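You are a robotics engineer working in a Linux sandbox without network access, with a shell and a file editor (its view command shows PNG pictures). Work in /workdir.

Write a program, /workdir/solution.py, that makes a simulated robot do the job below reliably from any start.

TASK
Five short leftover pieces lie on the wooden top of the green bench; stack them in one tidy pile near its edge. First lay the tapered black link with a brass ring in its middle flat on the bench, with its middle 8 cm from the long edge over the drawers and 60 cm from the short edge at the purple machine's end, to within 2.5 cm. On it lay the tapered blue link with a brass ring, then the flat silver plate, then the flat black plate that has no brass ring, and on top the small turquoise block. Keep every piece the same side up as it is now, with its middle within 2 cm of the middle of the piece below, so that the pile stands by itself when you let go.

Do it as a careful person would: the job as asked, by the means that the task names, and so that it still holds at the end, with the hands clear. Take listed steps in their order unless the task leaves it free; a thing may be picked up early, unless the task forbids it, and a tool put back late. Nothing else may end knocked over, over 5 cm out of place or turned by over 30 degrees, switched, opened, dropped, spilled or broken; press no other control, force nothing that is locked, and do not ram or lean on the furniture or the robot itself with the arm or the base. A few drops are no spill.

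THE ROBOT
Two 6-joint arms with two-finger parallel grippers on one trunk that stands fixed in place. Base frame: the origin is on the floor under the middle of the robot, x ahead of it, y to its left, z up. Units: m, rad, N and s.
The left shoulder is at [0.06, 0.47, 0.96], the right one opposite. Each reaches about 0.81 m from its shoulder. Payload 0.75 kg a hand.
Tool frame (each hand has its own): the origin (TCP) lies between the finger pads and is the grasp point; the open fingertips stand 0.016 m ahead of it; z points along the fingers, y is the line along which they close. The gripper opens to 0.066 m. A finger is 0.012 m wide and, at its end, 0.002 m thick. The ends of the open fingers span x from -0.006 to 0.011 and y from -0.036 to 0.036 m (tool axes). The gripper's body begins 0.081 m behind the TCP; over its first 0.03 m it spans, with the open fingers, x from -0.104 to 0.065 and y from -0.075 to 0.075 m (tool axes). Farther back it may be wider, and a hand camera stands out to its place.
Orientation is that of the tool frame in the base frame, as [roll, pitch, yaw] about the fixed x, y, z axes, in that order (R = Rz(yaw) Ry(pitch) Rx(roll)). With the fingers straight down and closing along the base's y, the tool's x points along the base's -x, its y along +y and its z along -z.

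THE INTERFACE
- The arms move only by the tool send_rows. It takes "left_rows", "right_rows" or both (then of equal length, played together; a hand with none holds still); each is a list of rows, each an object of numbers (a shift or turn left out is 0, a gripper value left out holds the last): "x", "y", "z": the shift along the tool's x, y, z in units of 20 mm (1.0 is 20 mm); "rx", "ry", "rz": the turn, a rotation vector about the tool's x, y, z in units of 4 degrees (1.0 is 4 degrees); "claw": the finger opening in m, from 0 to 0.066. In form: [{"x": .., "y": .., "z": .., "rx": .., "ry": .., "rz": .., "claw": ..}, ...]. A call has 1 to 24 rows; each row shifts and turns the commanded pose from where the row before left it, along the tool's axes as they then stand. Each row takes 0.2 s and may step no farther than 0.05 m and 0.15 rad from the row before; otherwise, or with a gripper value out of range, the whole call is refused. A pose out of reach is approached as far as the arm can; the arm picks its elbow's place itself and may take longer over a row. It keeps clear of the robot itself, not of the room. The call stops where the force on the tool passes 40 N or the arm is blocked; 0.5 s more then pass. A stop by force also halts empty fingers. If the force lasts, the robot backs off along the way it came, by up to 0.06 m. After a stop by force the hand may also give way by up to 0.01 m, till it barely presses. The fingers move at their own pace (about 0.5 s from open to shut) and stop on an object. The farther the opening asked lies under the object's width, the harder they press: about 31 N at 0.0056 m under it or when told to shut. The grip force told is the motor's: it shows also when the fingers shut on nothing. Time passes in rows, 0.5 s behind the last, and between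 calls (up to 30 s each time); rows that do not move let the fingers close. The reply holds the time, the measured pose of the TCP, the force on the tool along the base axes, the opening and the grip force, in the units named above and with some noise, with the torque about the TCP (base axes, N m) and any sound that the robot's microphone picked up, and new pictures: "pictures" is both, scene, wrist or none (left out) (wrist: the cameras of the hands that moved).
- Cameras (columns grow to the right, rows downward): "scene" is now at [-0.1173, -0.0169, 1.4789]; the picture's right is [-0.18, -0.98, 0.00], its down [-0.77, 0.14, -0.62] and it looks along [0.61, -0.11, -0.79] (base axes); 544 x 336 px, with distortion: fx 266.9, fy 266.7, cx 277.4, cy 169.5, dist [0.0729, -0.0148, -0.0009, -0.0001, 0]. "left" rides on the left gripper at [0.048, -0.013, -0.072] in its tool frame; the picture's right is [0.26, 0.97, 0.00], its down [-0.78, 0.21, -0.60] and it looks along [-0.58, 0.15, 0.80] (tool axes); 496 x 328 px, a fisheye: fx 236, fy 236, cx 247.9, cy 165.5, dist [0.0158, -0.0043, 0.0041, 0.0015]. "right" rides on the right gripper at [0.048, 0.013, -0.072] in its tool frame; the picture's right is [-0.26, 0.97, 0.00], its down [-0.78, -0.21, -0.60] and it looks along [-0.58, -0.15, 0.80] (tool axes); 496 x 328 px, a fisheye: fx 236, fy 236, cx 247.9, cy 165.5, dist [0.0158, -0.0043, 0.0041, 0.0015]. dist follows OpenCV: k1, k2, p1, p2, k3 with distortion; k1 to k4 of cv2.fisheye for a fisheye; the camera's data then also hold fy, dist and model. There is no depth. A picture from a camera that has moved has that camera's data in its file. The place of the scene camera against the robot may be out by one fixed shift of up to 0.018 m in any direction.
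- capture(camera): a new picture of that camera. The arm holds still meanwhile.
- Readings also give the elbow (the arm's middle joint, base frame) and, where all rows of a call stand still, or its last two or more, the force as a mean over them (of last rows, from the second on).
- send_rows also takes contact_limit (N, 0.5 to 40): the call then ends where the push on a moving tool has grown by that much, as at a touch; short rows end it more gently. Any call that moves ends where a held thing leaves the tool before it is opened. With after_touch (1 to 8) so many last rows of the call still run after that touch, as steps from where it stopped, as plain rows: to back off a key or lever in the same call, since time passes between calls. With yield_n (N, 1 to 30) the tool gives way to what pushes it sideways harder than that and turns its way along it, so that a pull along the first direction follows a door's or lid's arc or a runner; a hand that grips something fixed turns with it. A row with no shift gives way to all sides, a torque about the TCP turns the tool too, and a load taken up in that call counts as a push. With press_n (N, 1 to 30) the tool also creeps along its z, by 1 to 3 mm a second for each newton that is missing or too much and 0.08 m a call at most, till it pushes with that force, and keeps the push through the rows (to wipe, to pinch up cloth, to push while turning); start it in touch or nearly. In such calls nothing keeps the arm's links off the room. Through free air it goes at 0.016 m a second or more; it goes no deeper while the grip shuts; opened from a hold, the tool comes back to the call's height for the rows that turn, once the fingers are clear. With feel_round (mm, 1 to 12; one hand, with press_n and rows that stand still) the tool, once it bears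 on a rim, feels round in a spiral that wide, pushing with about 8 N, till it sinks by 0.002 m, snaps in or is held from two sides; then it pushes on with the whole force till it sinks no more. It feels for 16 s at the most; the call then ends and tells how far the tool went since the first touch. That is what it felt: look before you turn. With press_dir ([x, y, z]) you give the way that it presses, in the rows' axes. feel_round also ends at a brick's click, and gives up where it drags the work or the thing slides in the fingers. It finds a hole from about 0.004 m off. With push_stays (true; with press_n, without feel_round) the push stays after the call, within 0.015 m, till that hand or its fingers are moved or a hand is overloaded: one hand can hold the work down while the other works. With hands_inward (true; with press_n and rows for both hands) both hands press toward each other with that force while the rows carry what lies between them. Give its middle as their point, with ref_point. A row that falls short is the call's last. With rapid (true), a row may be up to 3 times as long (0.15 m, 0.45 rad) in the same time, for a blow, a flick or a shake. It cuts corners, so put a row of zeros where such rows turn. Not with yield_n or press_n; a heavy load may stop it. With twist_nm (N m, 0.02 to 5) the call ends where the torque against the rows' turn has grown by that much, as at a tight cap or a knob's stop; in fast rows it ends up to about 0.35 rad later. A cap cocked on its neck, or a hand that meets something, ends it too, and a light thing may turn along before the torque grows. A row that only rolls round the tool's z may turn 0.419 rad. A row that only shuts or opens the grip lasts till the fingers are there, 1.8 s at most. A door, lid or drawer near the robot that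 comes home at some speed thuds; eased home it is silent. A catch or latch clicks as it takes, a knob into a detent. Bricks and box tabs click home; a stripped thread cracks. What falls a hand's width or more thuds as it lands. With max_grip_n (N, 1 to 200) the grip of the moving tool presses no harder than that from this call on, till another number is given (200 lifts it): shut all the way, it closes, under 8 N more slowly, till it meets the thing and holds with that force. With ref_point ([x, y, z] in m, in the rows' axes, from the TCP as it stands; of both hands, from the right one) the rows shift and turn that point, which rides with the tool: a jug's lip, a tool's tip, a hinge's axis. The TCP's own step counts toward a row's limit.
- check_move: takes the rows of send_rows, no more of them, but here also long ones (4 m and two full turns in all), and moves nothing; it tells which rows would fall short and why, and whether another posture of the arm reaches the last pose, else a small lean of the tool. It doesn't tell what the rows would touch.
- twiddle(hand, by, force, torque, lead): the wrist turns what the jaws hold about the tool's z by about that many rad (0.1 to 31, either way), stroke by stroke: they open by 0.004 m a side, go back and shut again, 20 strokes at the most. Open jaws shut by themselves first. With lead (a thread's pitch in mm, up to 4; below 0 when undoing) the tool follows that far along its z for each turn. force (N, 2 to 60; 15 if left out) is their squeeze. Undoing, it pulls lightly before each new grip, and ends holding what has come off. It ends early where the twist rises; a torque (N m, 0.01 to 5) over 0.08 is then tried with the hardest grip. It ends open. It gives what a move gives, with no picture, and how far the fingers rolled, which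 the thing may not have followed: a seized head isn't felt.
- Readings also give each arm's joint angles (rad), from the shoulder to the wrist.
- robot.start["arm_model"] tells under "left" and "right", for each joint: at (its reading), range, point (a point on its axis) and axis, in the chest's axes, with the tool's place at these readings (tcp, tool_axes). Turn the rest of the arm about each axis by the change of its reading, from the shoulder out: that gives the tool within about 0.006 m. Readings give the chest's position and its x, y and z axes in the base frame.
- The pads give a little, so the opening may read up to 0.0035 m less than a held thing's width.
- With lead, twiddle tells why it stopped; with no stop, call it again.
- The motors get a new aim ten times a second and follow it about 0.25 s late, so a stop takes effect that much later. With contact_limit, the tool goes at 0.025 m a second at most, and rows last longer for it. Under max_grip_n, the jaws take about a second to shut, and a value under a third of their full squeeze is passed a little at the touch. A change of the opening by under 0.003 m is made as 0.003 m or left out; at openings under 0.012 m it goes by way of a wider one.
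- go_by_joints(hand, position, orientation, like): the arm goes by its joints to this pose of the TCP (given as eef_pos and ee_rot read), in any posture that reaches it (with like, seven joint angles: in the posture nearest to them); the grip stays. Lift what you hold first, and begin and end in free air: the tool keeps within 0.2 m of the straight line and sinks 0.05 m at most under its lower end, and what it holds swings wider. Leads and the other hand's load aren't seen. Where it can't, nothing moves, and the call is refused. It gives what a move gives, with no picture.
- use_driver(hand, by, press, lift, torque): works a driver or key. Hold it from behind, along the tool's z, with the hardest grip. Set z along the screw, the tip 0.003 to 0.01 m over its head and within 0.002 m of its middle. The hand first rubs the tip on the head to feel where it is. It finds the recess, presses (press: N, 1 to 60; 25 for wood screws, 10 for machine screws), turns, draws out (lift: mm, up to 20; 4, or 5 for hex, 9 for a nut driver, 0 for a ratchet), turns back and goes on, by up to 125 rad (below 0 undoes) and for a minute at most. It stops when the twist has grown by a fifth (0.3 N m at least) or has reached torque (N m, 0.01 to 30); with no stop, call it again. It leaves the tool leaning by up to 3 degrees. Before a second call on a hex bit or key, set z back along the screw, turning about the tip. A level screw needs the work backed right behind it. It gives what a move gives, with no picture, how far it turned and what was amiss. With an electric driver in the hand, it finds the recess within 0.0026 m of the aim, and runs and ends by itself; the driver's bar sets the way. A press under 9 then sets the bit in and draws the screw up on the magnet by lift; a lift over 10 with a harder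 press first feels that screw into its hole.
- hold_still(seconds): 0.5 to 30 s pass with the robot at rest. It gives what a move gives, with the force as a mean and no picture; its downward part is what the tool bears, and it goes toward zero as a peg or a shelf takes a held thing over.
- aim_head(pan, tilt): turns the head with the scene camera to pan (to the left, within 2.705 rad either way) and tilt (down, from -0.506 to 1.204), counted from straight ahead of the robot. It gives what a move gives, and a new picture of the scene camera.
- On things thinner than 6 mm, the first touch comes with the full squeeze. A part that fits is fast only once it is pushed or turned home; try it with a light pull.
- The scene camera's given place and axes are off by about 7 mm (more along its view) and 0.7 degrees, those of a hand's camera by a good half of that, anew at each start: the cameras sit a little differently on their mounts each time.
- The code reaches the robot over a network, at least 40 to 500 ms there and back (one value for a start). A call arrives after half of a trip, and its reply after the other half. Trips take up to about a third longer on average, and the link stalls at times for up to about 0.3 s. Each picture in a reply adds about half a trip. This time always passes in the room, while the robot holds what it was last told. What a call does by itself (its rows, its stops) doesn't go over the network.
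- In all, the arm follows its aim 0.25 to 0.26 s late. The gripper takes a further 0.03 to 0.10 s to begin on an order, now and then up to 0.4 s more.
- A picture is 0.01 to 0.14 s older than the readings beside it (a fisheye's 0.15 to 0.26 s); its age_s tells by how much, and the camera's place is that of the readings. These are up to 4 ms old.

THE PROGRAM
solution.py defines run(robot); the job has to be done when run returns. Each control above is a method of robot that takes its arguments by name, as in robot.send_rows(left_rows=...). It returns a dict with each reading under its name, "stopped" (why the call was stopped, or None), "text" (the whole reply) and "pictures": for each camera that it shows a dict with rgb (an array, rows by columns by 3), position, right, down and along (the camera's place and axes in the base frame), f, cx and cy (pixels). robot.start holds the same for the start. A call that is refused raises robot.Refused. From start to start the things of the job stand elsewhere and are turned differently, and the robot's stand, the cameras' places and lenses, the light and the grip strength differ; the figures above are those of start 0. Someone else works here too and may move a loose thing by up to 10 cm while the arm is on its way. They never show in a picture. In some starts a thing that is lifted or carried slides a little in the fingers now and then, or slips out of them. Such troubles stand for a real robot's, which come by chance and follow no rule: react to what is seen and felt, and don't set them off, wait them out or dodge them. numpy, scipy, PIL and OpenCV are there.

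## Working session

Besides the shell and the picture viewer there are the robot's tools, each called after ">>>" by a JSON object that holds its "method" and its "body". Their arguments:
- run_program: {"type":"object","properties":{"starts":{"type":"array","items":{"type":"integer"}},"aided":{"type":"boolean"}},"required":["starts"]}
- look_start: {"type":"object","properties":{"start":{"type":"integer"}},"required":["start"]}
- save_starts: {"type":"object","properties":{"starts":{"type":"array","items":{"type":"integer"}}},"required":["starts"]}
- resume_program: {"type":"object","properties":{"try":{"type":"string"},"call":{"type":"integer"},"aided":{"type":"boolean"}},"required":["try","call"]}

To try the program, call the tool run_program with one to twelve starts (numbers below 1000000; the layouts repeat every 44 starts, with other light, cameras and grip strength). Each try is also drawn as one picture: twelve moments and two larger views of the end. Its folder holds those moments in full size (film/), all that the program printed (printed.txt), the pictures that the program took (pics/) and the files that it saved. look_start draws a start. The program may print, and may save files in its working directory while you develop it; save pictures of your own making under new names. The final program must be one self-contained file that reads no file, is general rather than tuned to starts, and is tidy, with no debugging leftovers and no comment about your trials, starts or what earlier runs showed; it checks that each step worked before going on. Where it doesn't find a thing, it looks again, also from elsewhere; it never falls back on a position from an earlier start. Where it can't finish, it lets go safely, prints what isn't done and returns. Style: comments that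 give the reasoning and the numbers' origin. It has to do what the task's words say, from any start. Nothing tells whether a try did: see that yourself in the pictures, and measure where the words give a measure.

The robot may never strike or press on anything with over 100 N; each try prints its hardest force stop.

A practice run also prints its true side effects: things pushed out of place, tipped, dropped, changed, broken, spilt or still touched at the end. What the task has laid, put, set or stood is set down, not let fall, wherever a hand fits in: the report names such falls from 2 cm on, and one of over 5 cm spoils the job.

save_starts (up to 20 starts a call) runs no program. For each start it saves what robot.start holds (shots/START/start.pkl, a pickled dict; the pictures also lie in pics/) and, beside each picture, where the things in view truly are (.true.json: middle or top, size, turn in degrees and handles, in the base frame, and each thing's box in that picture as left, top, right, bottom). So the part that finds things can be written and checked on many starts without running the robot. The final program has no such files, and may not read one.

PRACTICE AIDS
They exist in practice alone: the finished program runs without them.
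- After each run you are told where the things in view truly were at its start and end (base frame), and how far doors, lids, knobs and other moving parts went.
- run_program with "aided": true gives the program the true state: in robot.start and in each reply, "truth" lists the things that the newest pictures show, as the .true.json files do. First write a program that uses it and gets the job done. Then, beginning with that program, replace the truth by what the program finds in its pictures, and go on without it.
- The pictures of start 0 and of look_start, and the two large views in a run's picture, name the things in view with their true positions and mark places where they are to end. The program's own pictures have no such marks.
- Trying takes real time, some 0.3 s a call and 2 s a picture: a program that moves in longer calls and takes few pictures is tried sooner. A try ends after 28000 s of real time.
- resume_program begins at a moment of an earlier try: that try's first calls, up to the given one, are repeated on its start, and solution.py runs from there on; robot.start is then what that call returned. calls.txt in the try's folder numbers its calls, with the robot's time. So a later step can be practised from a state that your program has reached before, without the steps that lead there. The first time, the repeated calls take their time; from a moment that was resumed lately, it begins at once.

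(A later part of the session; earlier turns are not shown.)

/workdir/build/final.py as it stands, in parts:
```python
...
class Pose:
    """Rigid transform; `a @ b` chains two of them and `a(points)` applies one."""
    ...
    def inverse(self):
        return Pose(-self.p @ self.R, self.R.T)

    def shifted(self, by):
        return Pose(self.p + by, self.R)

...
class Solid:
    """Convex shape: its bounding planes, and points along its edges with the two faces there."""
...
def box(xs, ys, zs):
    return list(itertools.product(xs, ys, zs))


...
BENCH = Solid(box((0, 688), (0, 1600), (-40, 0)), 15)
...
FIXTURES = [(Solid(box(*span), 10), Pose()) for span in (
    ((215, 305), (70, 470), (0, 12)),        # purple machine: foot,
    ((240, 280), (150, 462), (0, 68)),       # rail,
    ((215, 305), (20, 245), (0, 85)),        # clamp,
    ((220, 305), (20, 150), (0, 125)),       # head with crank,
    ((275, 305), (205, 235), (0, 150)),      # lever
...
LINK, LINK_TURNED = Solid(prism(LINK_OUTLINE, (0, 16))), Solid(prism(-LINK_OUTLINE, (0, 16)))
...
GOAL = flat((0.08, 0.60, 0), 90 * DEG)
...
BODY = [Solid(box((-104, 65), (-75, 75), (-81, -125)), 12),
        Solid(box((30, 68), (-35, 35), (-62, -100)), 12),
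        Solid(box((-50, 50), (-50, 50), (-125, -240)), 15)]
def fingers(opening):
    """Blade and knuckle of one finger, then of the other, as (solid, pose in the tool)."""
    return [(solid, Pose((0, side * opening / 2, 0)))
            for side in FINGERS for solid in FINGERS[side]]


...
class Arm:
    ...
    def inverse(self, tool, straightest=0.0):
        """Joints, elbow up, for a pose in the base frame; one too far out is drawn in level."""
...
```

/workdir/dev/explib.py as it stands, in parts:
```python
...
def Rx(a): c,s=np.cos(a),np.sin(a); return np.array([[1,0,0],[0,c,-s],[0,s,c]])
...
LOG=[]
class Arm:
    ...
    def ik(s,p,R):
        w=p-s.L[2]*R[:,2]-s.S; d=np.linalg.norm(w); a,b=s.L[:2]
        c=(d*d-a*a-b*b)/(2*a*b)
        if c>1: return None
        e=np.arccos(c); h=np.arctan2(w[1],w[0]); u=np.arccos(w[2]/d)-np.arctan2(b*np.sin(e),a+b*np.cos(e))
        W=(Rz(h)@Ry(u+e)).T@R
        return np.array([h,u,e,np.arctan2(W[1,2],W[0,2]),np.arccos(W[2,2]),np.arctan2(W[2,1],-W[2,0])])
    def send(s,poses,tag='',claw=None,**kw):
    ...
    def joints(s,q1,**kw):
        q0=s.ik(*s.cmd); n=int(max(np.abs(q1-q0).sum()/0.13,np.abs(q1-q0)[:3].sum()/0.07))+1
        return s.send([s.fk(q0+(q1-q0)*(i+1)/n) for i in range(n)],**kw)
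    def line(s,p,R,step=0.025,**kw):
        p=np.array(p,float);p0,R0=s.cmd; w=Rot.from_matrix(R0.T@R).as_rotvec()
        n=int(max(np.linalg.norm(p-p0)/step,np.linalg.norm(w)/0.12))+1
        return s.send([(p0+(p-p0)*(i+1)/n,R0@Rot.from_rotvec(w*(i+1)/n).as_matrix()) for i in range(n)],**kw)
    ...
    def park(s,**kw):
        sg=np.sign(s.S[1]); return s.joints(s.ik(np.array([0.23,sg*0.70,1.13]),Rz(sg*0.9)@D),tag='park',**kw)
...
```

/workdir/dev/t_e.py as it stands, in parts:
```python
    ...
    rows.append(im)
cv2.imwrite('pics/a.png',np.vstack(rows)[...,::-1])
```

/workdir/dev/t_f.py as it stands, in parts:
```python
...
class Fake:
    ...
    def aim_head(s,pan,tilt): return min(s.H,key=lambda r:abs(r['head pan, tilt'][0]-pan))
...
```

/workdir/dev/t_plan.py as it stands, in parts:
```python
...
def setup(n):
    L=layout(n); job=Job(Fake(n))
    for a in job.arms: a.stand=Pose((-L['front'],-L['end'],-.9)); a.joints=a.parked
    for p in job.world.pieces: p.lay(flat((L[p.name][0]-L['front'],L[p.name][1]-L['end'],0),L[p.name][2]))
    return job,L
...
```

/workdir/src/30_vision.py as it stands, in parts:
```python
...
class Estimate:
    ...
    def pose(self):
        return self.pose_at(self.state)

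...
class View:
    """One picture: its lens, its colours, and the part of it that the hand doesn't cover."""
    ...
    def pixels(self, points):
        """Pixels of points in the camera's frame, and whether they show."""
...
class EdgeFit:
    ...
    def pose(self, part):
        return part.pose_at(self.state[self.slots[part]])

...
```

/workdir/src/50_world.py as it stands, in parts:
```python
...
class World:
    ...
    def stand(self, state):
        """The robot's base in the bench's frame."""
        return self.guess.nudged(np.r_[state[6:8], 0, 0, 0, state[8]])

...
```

```bash
cd /workdir && cat > dev/t_map.py <<'E'
from t_plan import *
def draw(n):
    job,L=setup(n); im=np.full((330,620,3),255,np.uint8)
    P=lambda p:np.c_[(1.24-p[...,1].ravel())*500,(0.45-p[...,0].ravel())*500].astype(np.int32)
    cv2.polylines(im,[cv2.convexHull(P(BENCH.corners))],True,(0,0,0))
    for s,p in FIXTURES: cv2.polylines(im,[cv2.convexHull(P(p(s.corners)))],True,(150,0,150))
    for pc,c in zip(job.world.pieces,[(0,0,0),(255,0,0),(150,150,150),(60,60,60),(200,200,0)]): cv2.fillConvexPoly(im,cv2.convexHull(P(pc.pose(pc.solid.corners))),c)
    cv2.polylines(im,[cv2.convexHull(P(GOAL(LINK.corners)))],True,(0,160,0))
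    for a in job.arms:
        s=a.stand(a.shoulder); c=tuple(P(s)[0].tolist()); cv2.circle(im,c,4,(0,0,255),-1); cv2.circle(im,c,int(500*np.sqrt((a.upper+a.fore)**2-(a.wrist-.05)**2)),(0,0,255),1)
    cv2.putText(im,str(n),(5,20),0,.7,(0,0,0),2); return im
ns=list(map(int,sys.argv[1:])); ims=[draw(n) for n in ns]
cv2.imwrite('pics/a.png',np.vstack([np.hstack(ims[i:i+3]) for i in range(0,len(ims),3)]))
a=setup(0)[0].arms[0]; print(a.upper,a.fore,a.wrist)
E
python3 dev/t_map.py 0 1 2 5 6 9 11 14 19
```

```text
0.3058237564349768 0.3000520954767688 0.19981213676851564
```

View /workdir/pics/a.png

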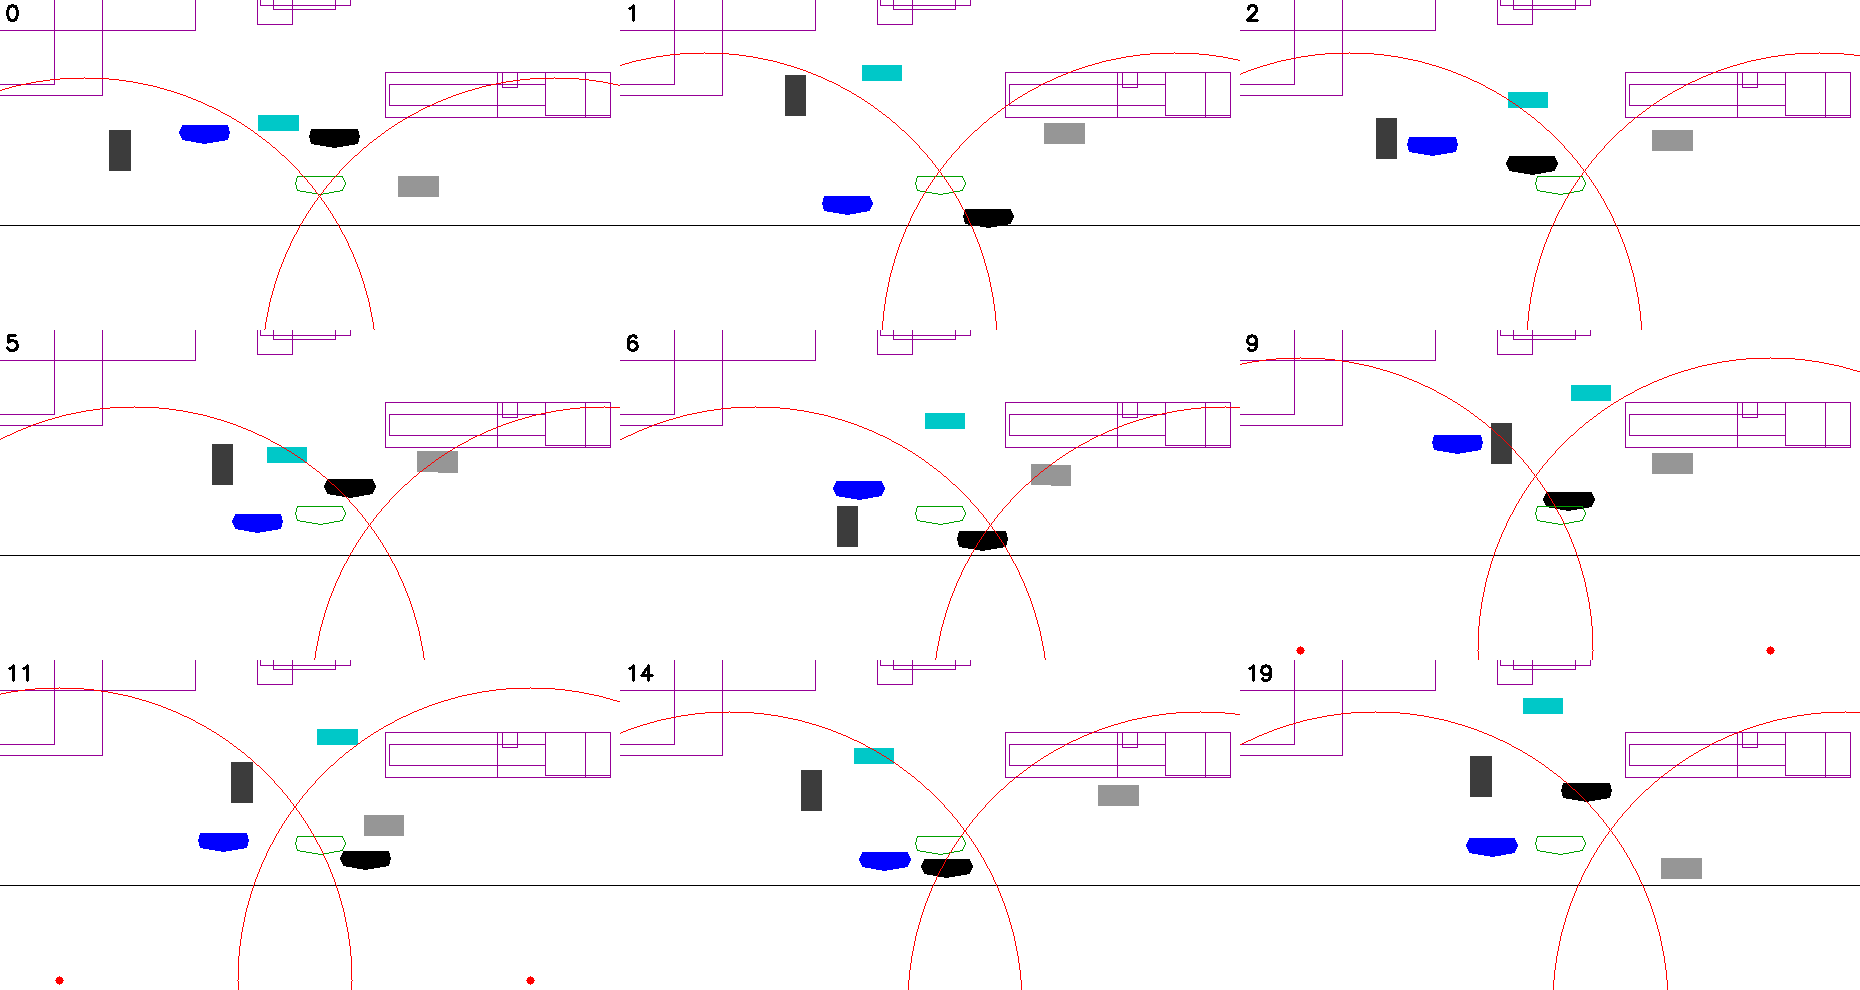

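```bash
cd /workdir && cat dev/exp2.py | head -70; ls runs/004_start10/film | head -20
```

```text
def run(robot):
    A={h:Arm(robot,h) for h in('left','right')}
    LOG.append(dict(h=None,tag='start',r=robot.start))
    for a in A.values():
        r=a.sync(a.p+[0,0,0.05],D); print(r['text'][:200], (a.p-a.cmd[0]).round(4))
        a.park()
    th={}
    for pan,tilt in[(0.55,0.8),(-0.5,0.8),(0,0.8)]:
        r=robot.aim_head(pan=pan,tilt=tilt);LOG.append(dict(h=None,tag='head',r=r))
        for t in r['truth']: th[(t['name'],tuple(t['centre']))]=t
    L=label(th.values()); LOG[0]['L']=L
    T=[(k,L[k]) for k in ('black link','blue link','silver plate','black plate','turquoise block')]+[('goal',(L['front']+.08,L['end']+.6,np.pi/2))]
    for h,a in A.items():
        for k,(x,y,yaw) in T:
            best=None
            for lean in np.radians([0,10,20,30,40]):
                for f in (0,np.pi):
                    R=grasp_R(yaw+f,lean); q=a.ik(np.array([x,y,1.02]),R)
                    if q is not None and q[2]>0.4 and abs(q[5])<2.9 and best is None: best=R
            if best is None or (k=='silver plate' and h=='left'): continue
            R=best; P=np.array([x,y,1.02])
            a.joints(a.ik(P+[0,0,0.10]+(a.S-P)*[.15,.15,0],R),tag='over')
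            a.line(P,R,tag=k,pictures='wrist')
            a.line(P-[0,0,0.05],R,tag=k,pictures='wrist')
            a.line(P-[0,0,0.02],R,tag='up')
            a.line(P+[0,0,0.10]+(a.S-P)*[.15,.15,0],R,tag='up')
        a.park()
    pickle.dump(LOG,open('log.pkl','wb'))
00_0s.png
01_14s.png
02_17s.png
03_18s.png
04_29s.png
05_41s.png
06_57s.png
07_70s.png
08_85s.png
09_95s.png
10_109s.png
11_115s.png
```

View /workdir/runs/004_start10/film.png

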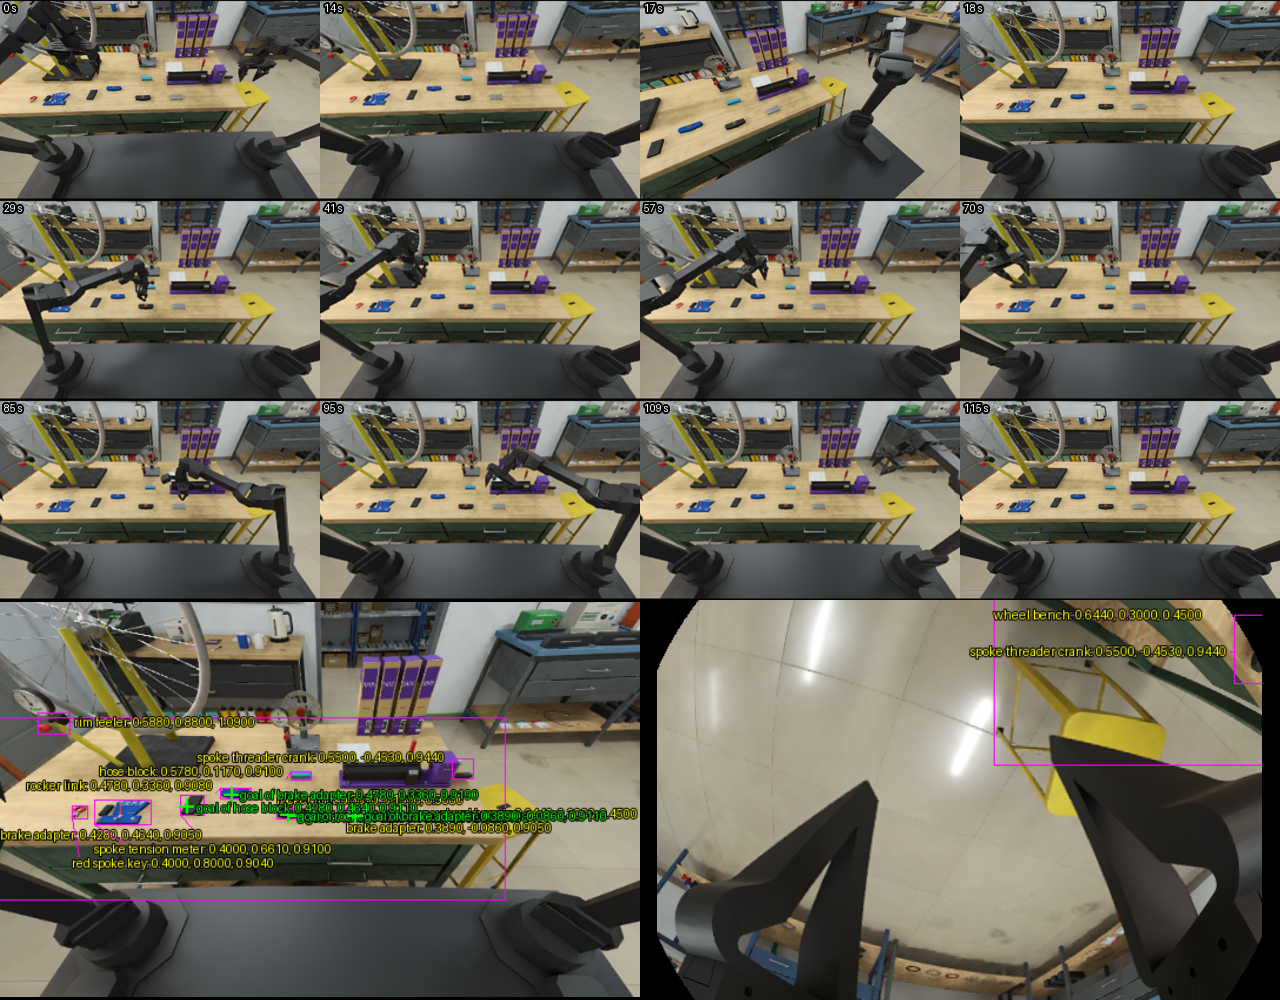

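```bash
cd /workdir && cat > dev/exp4.py <<'E'
def run(robot):
    a=Arm(robot,'left'); b=Arm(robot,'right')
    a.line(a.p+[0,0,0.08],a.R); b.line(b.p+[0,0,0.05],b.R); b.park()
    P=np.array([0.16,-0.04,1.30])
    R0=Rx(-np.pi/2)@D   # fingers along -y
    print(R0[:,2], a.ik(P,R0))
    robot.aim_head(pan=0.2,tilt=0.55)
    q=a.ik(P,R0)
    for claw,rolls in ((0.056,np.radians([-135,-90,-45,0,45,90,135,170])),):
        for r in rolls:
            q[5]=r; a.joints(q.copy(),claw=claw); a.send([a.cmd]*3,tag='pic',pictures='scene')
    # pointing at the head camera
    z=np.array([-0.12,0,1.48])-np.array([0.16,0.1,1.33]); z/=np.linalg.norm(z)
    for t in (0.5,):
        q2=q.copy(); q2[5]=0; q2[3]=q[3]; q2[4]=min(q[4]+0.9,2.1); a.joints(q2); a.send([a.cmd]*3,tag='pic',pictures='scene')
    pickle.dump(LOG,open('log.pkl','wb'))
E
cat dev/explib.py dev/exp4.py > solution.py; python3 - <<'E'
import sys; sys.path.insert(0,'dev'); from explib import *
class R: start=pickle.load(open('shots/0/start.pkl','rb'))
a=Arm(R,'left'); R0=Rx(-np.pi/2)@D; print(R0[:,2],a.ik(np.array([0.16,-0.04,1.30]),R0))
E
```

```text
[ 0.000000e+00 -1.000000e+00 -6.123234e-17] [-1.25893117  0.09154969  1.36080054 -1.21945708  0.33291309 -0.36998128]
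```

>>> {"method": "run_program", "body": {"starts": [0]}}

```text
start 0: the program ran to its end; ended at 53 s after 24 calls; force stops 0; side effects: none; picture: runs/007_start0/film.png
truly, at the start (base frame, m): rocker link middle [0.523, -0.029, 0.908], turned 90.0 degrees; wheel bench middle [0.694, 0.2, 0.45], turned -90.0 degrees; rocker link middle [0.531, 0.23, 0.908], turned 90.0 degrees; brake adapter middle [0.428, -0.197, 0.905], turned 90.0 degrees; brake adapter middle [0.499, 0.4, 0.905], turned -180.0 degrees; hose block middle [0.553, 0.083, 0.91], turned 90.0 degrees; spoke threader crank middle [0.6, -0.553, 0.944], turned to 0.0 degrees (shut 0.0, open 360.0); thread rolling die middle [0.615, -0.454, 0.962], turned to 0.0 degrees (shut 0.0, open 360.0); spoke clamp jaw middle [0.572, -0.38, 0.965], slid to 0.0 (shut 0.0, open 0.034); spoke clamp lever middle [0.64, -0.38, 1.002], turned to 0.0 degrees (shut 0.0, open 60.0); spoke tension meter middle [0.45, 0.597, 0.91], turned -90.0 degrees; gauge needle middle [0.772, 0.095, 1.07], turned to 135.0 degrees (shut 0.0, open 270.0); rotor feeler middle [0.764, 0.075, 0.995], slid to 0.0 (shut 0.0, open 0.02)
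truly, at the end (base frame, m): rocker link middle [0.523, -0.029, 0.908], turned 90.0 degrees; wheel bench middle [0.694, 0.2, 0.45], turned -90.0 degrees; rocker link middle [0.531, 0.23, 0.908], turned 90.0 degrees; brake adapter middle [0.428, -0.197, 0.905], turned 90.0 degrees; brake adapter middle [0.499, 0.4, 0.905], turned -180.0 degrees; hose block middle [0.553, 0.083, 0.91], turned 90.0 degrees; spoke threader crank middle [0.6, -0.553, 0.944], turned to 0.0 degrees (shut 0.0, open 360.0)
truly, parts that move: spoke threader crank turns from 0 (shut) to 360 (open) degrees: 0 at the start, 0 to 0 on the way, 0 at the end; thread rolling die turns from 0 (shut) to 360 (open) degrees: 0 at the start, 0 to 0 on the way, 0 at the end; spoke clamp jaw slides from 0 (shut) to 34 (open) mm: 0 at the start, 0 to 0 on the way, 0 at the end; spoke clamp lever turns from 0 (shut) to 60 (open) degrees: 0 at the start, 0 to 0 on the way, 0 at the end; gauge needle turns from 0 (shut) to 270 (open) degrees: 135 at the start, 135 to 135 on the way, 135 at the end; rotor feeler slides from 0 (shut) to 20 (open) mm: 0 at the start, 0 to 0 on the way, 0 at the end
[ 0.000000e+00 -1.000000e+00 -6.123234e-17] [-1.25893117  0.09154969  1.36080054 -1.21945708  0.33291309 -0.36998128]
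```

```bash
cd /workdir && cat > dev/t_g.py <<'E'
import pickle; from dbg import *
LOG=pickle.load(open('runs/007_start0/log.pkl','rb')); ims=[]
for e in LOG:
    if e['tag']!='pic': continue
    r=e['r']; v=View(r['pictures']['scene']); v.rgb=r['pictures']['scene']['rgb'].astype(np.float32)
    T=Pose(r['left_eef_pos'],Rotation.from_euler('xyz',r['left_ee_rot']).as_matrix())
    im=cv2.resize(np.clip(255*(v.rgb/255)**.6,0,255).astype(np.uint8),None,fx=2,fy=2,interpolation=cv2.INTER_CUBIC)
    if len(sys.argv)>1:
      for (s,p),c in zip([(s,Pose()) for s in BODY]+fingers(r['left_opening']),[(0,255,0),(255,0,0),(0,255,255)]+[(255,255,0)]*4):
        for u in v.pixels((v.told.inverse()@T@p)(s.points))[0]: cv2.circle(im,tuple((u*2).round().astype(int).tolist()),1,c,-1)
    ims.append(im[110:590,210:830])
cv2.imwrite('pics/a.png',np.vstack([np.hstack(ims[i:i+3]) for i in (0,3,6)])[...,::-1])
E
python3 dev/t_g.py 1
```

```text
(no output)
```

View /workdir/pics/a.png

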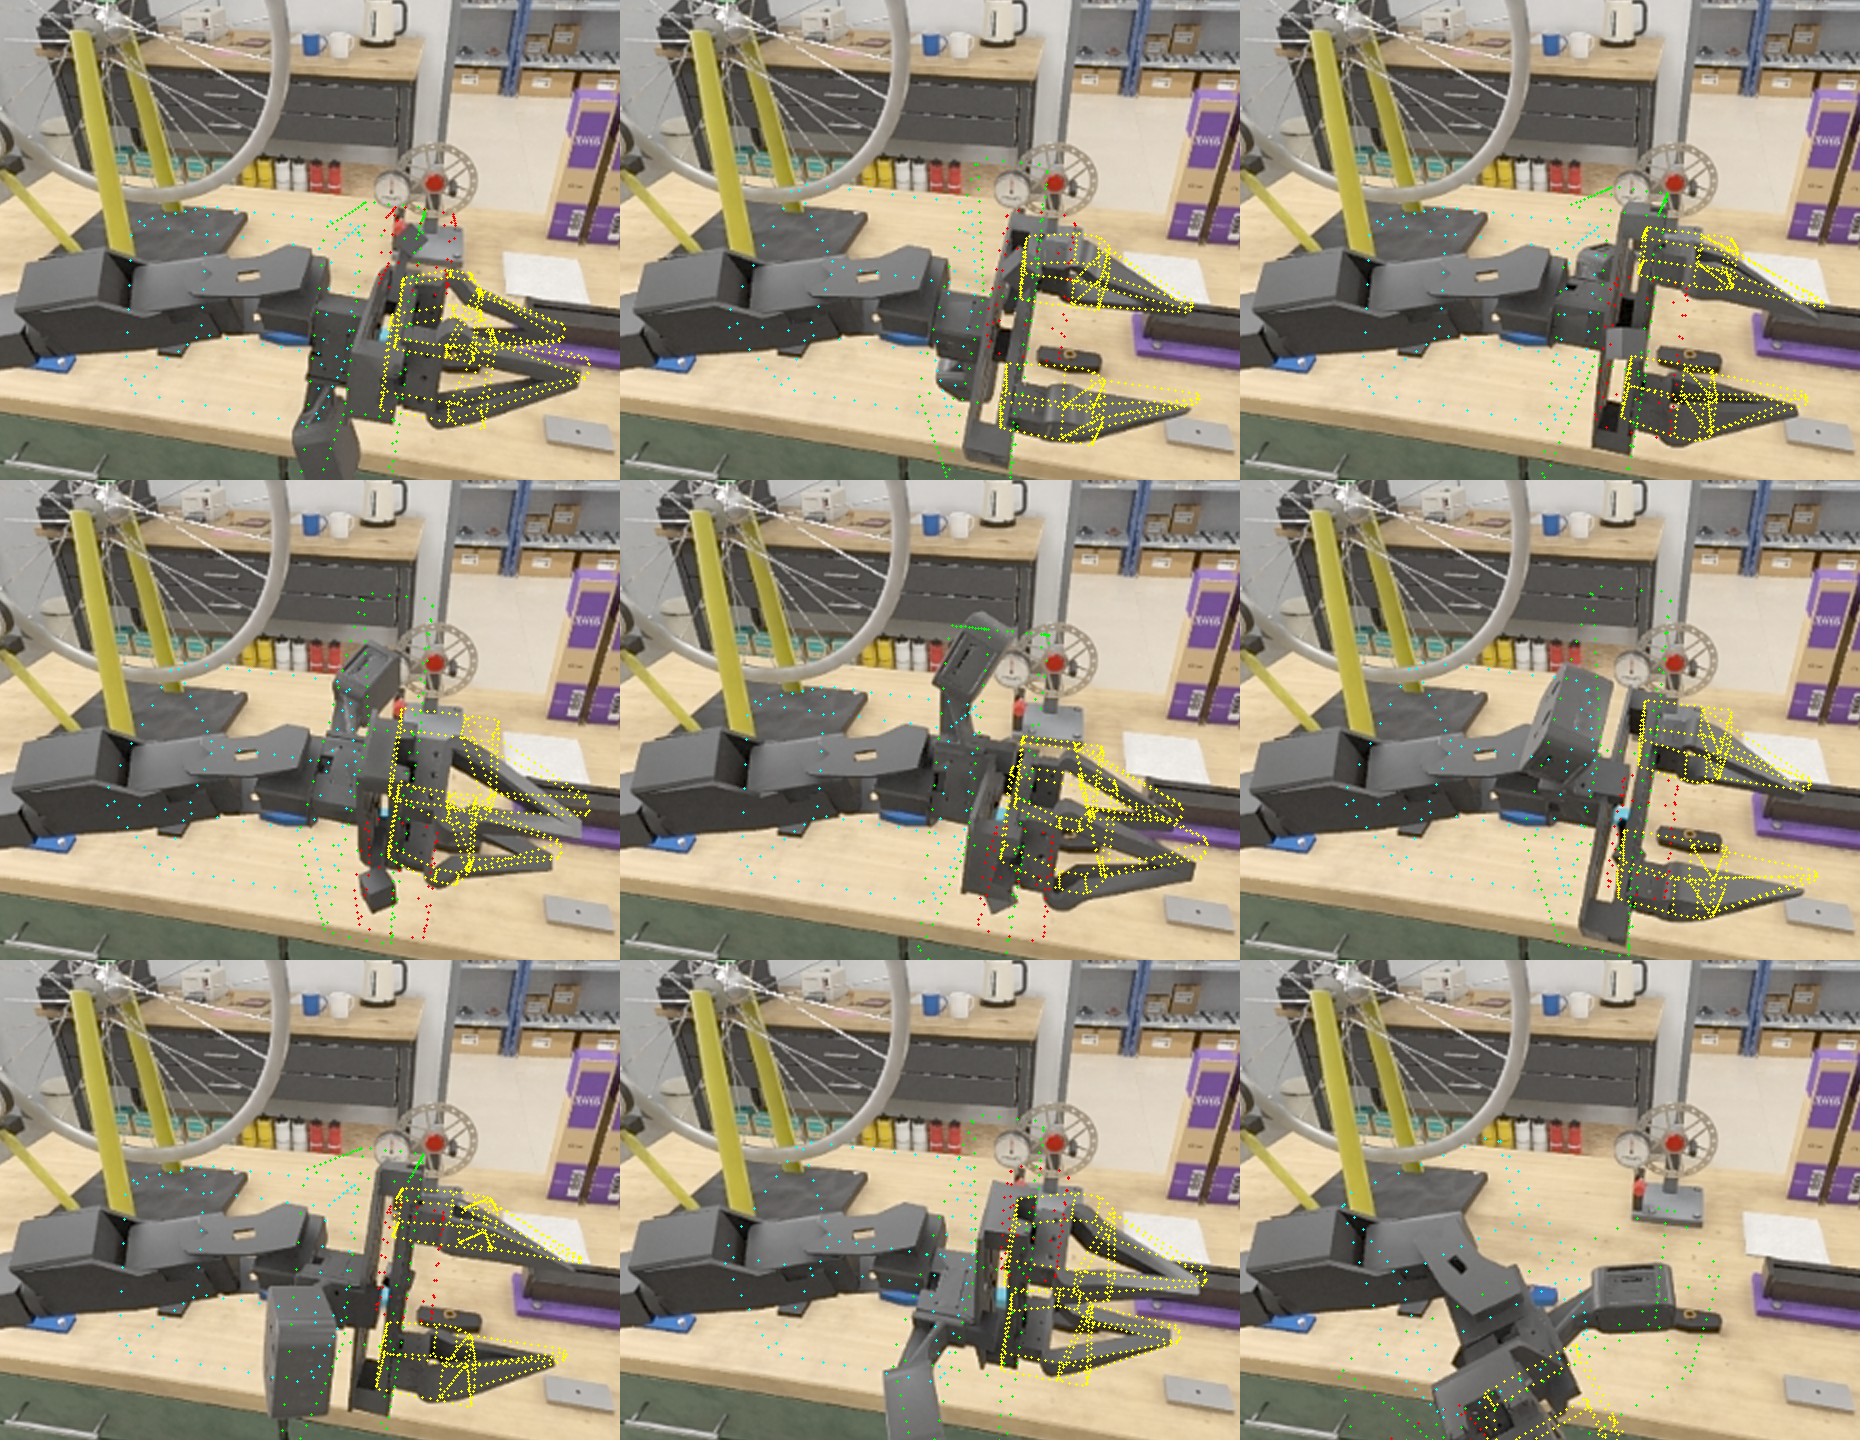

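```bash
cd /workdir && cat > dev/t_g.py <<'E'
import pickle; from dbg import *
LOG=pickle.load(open('runs/007_start0/log.pkl','rb')); ims=[]
B=[Solid(box(*s),3) for s in (((-33,33),(-75,75),(-81,-104)),((-35,35),(-35,35),(-104,-240)),((-106,-33),(-24,24),(-84,-135)),((33,66),(-28,2),(-64,-98)))]
for e in LOG:
    if e['tag']!='pic': continue
    r=e['r']; v=View(r['pictures']['scene']); 
    T=Pose(r['left_eef_pos'],Rotation.from_euler('xyz',r['left_ee_rot']).as_matrix()).shifted((0.0,0.005,-.006))
    im=cv2.resize(np.clip(255*(r['pictures']['scene']['rgb']/255)**.6,0,255).astype(np.uint8),None,fx=3,fy=3,interpolation=cv2.INTER_CUBIC)
    for (s,p),c in zip([(s,Pose()) for s in B]+fingers(r['left_opening'])[::2],[(0,255,0),(0,255,255),(255,0,255),(255,0,0)]+[(255,255,0)]*4):
        for u in v.pixels((v.told.inverse()@T@p)(s.points))[0]: cv2.circle(im,tuple((u*3+1).round().astype(int).tolist()),1,c,-1)
    ims.append(im[330:930,600:1220])
cv2.imwrite('pics/a.png',np.vstack([np.hstack([ims[k] for k in ks]) for ks in ((0,2,3),(4,6,7))])[...,::-1])
E
python3 dev/t_g.py 1
```

```text
(no output)
```

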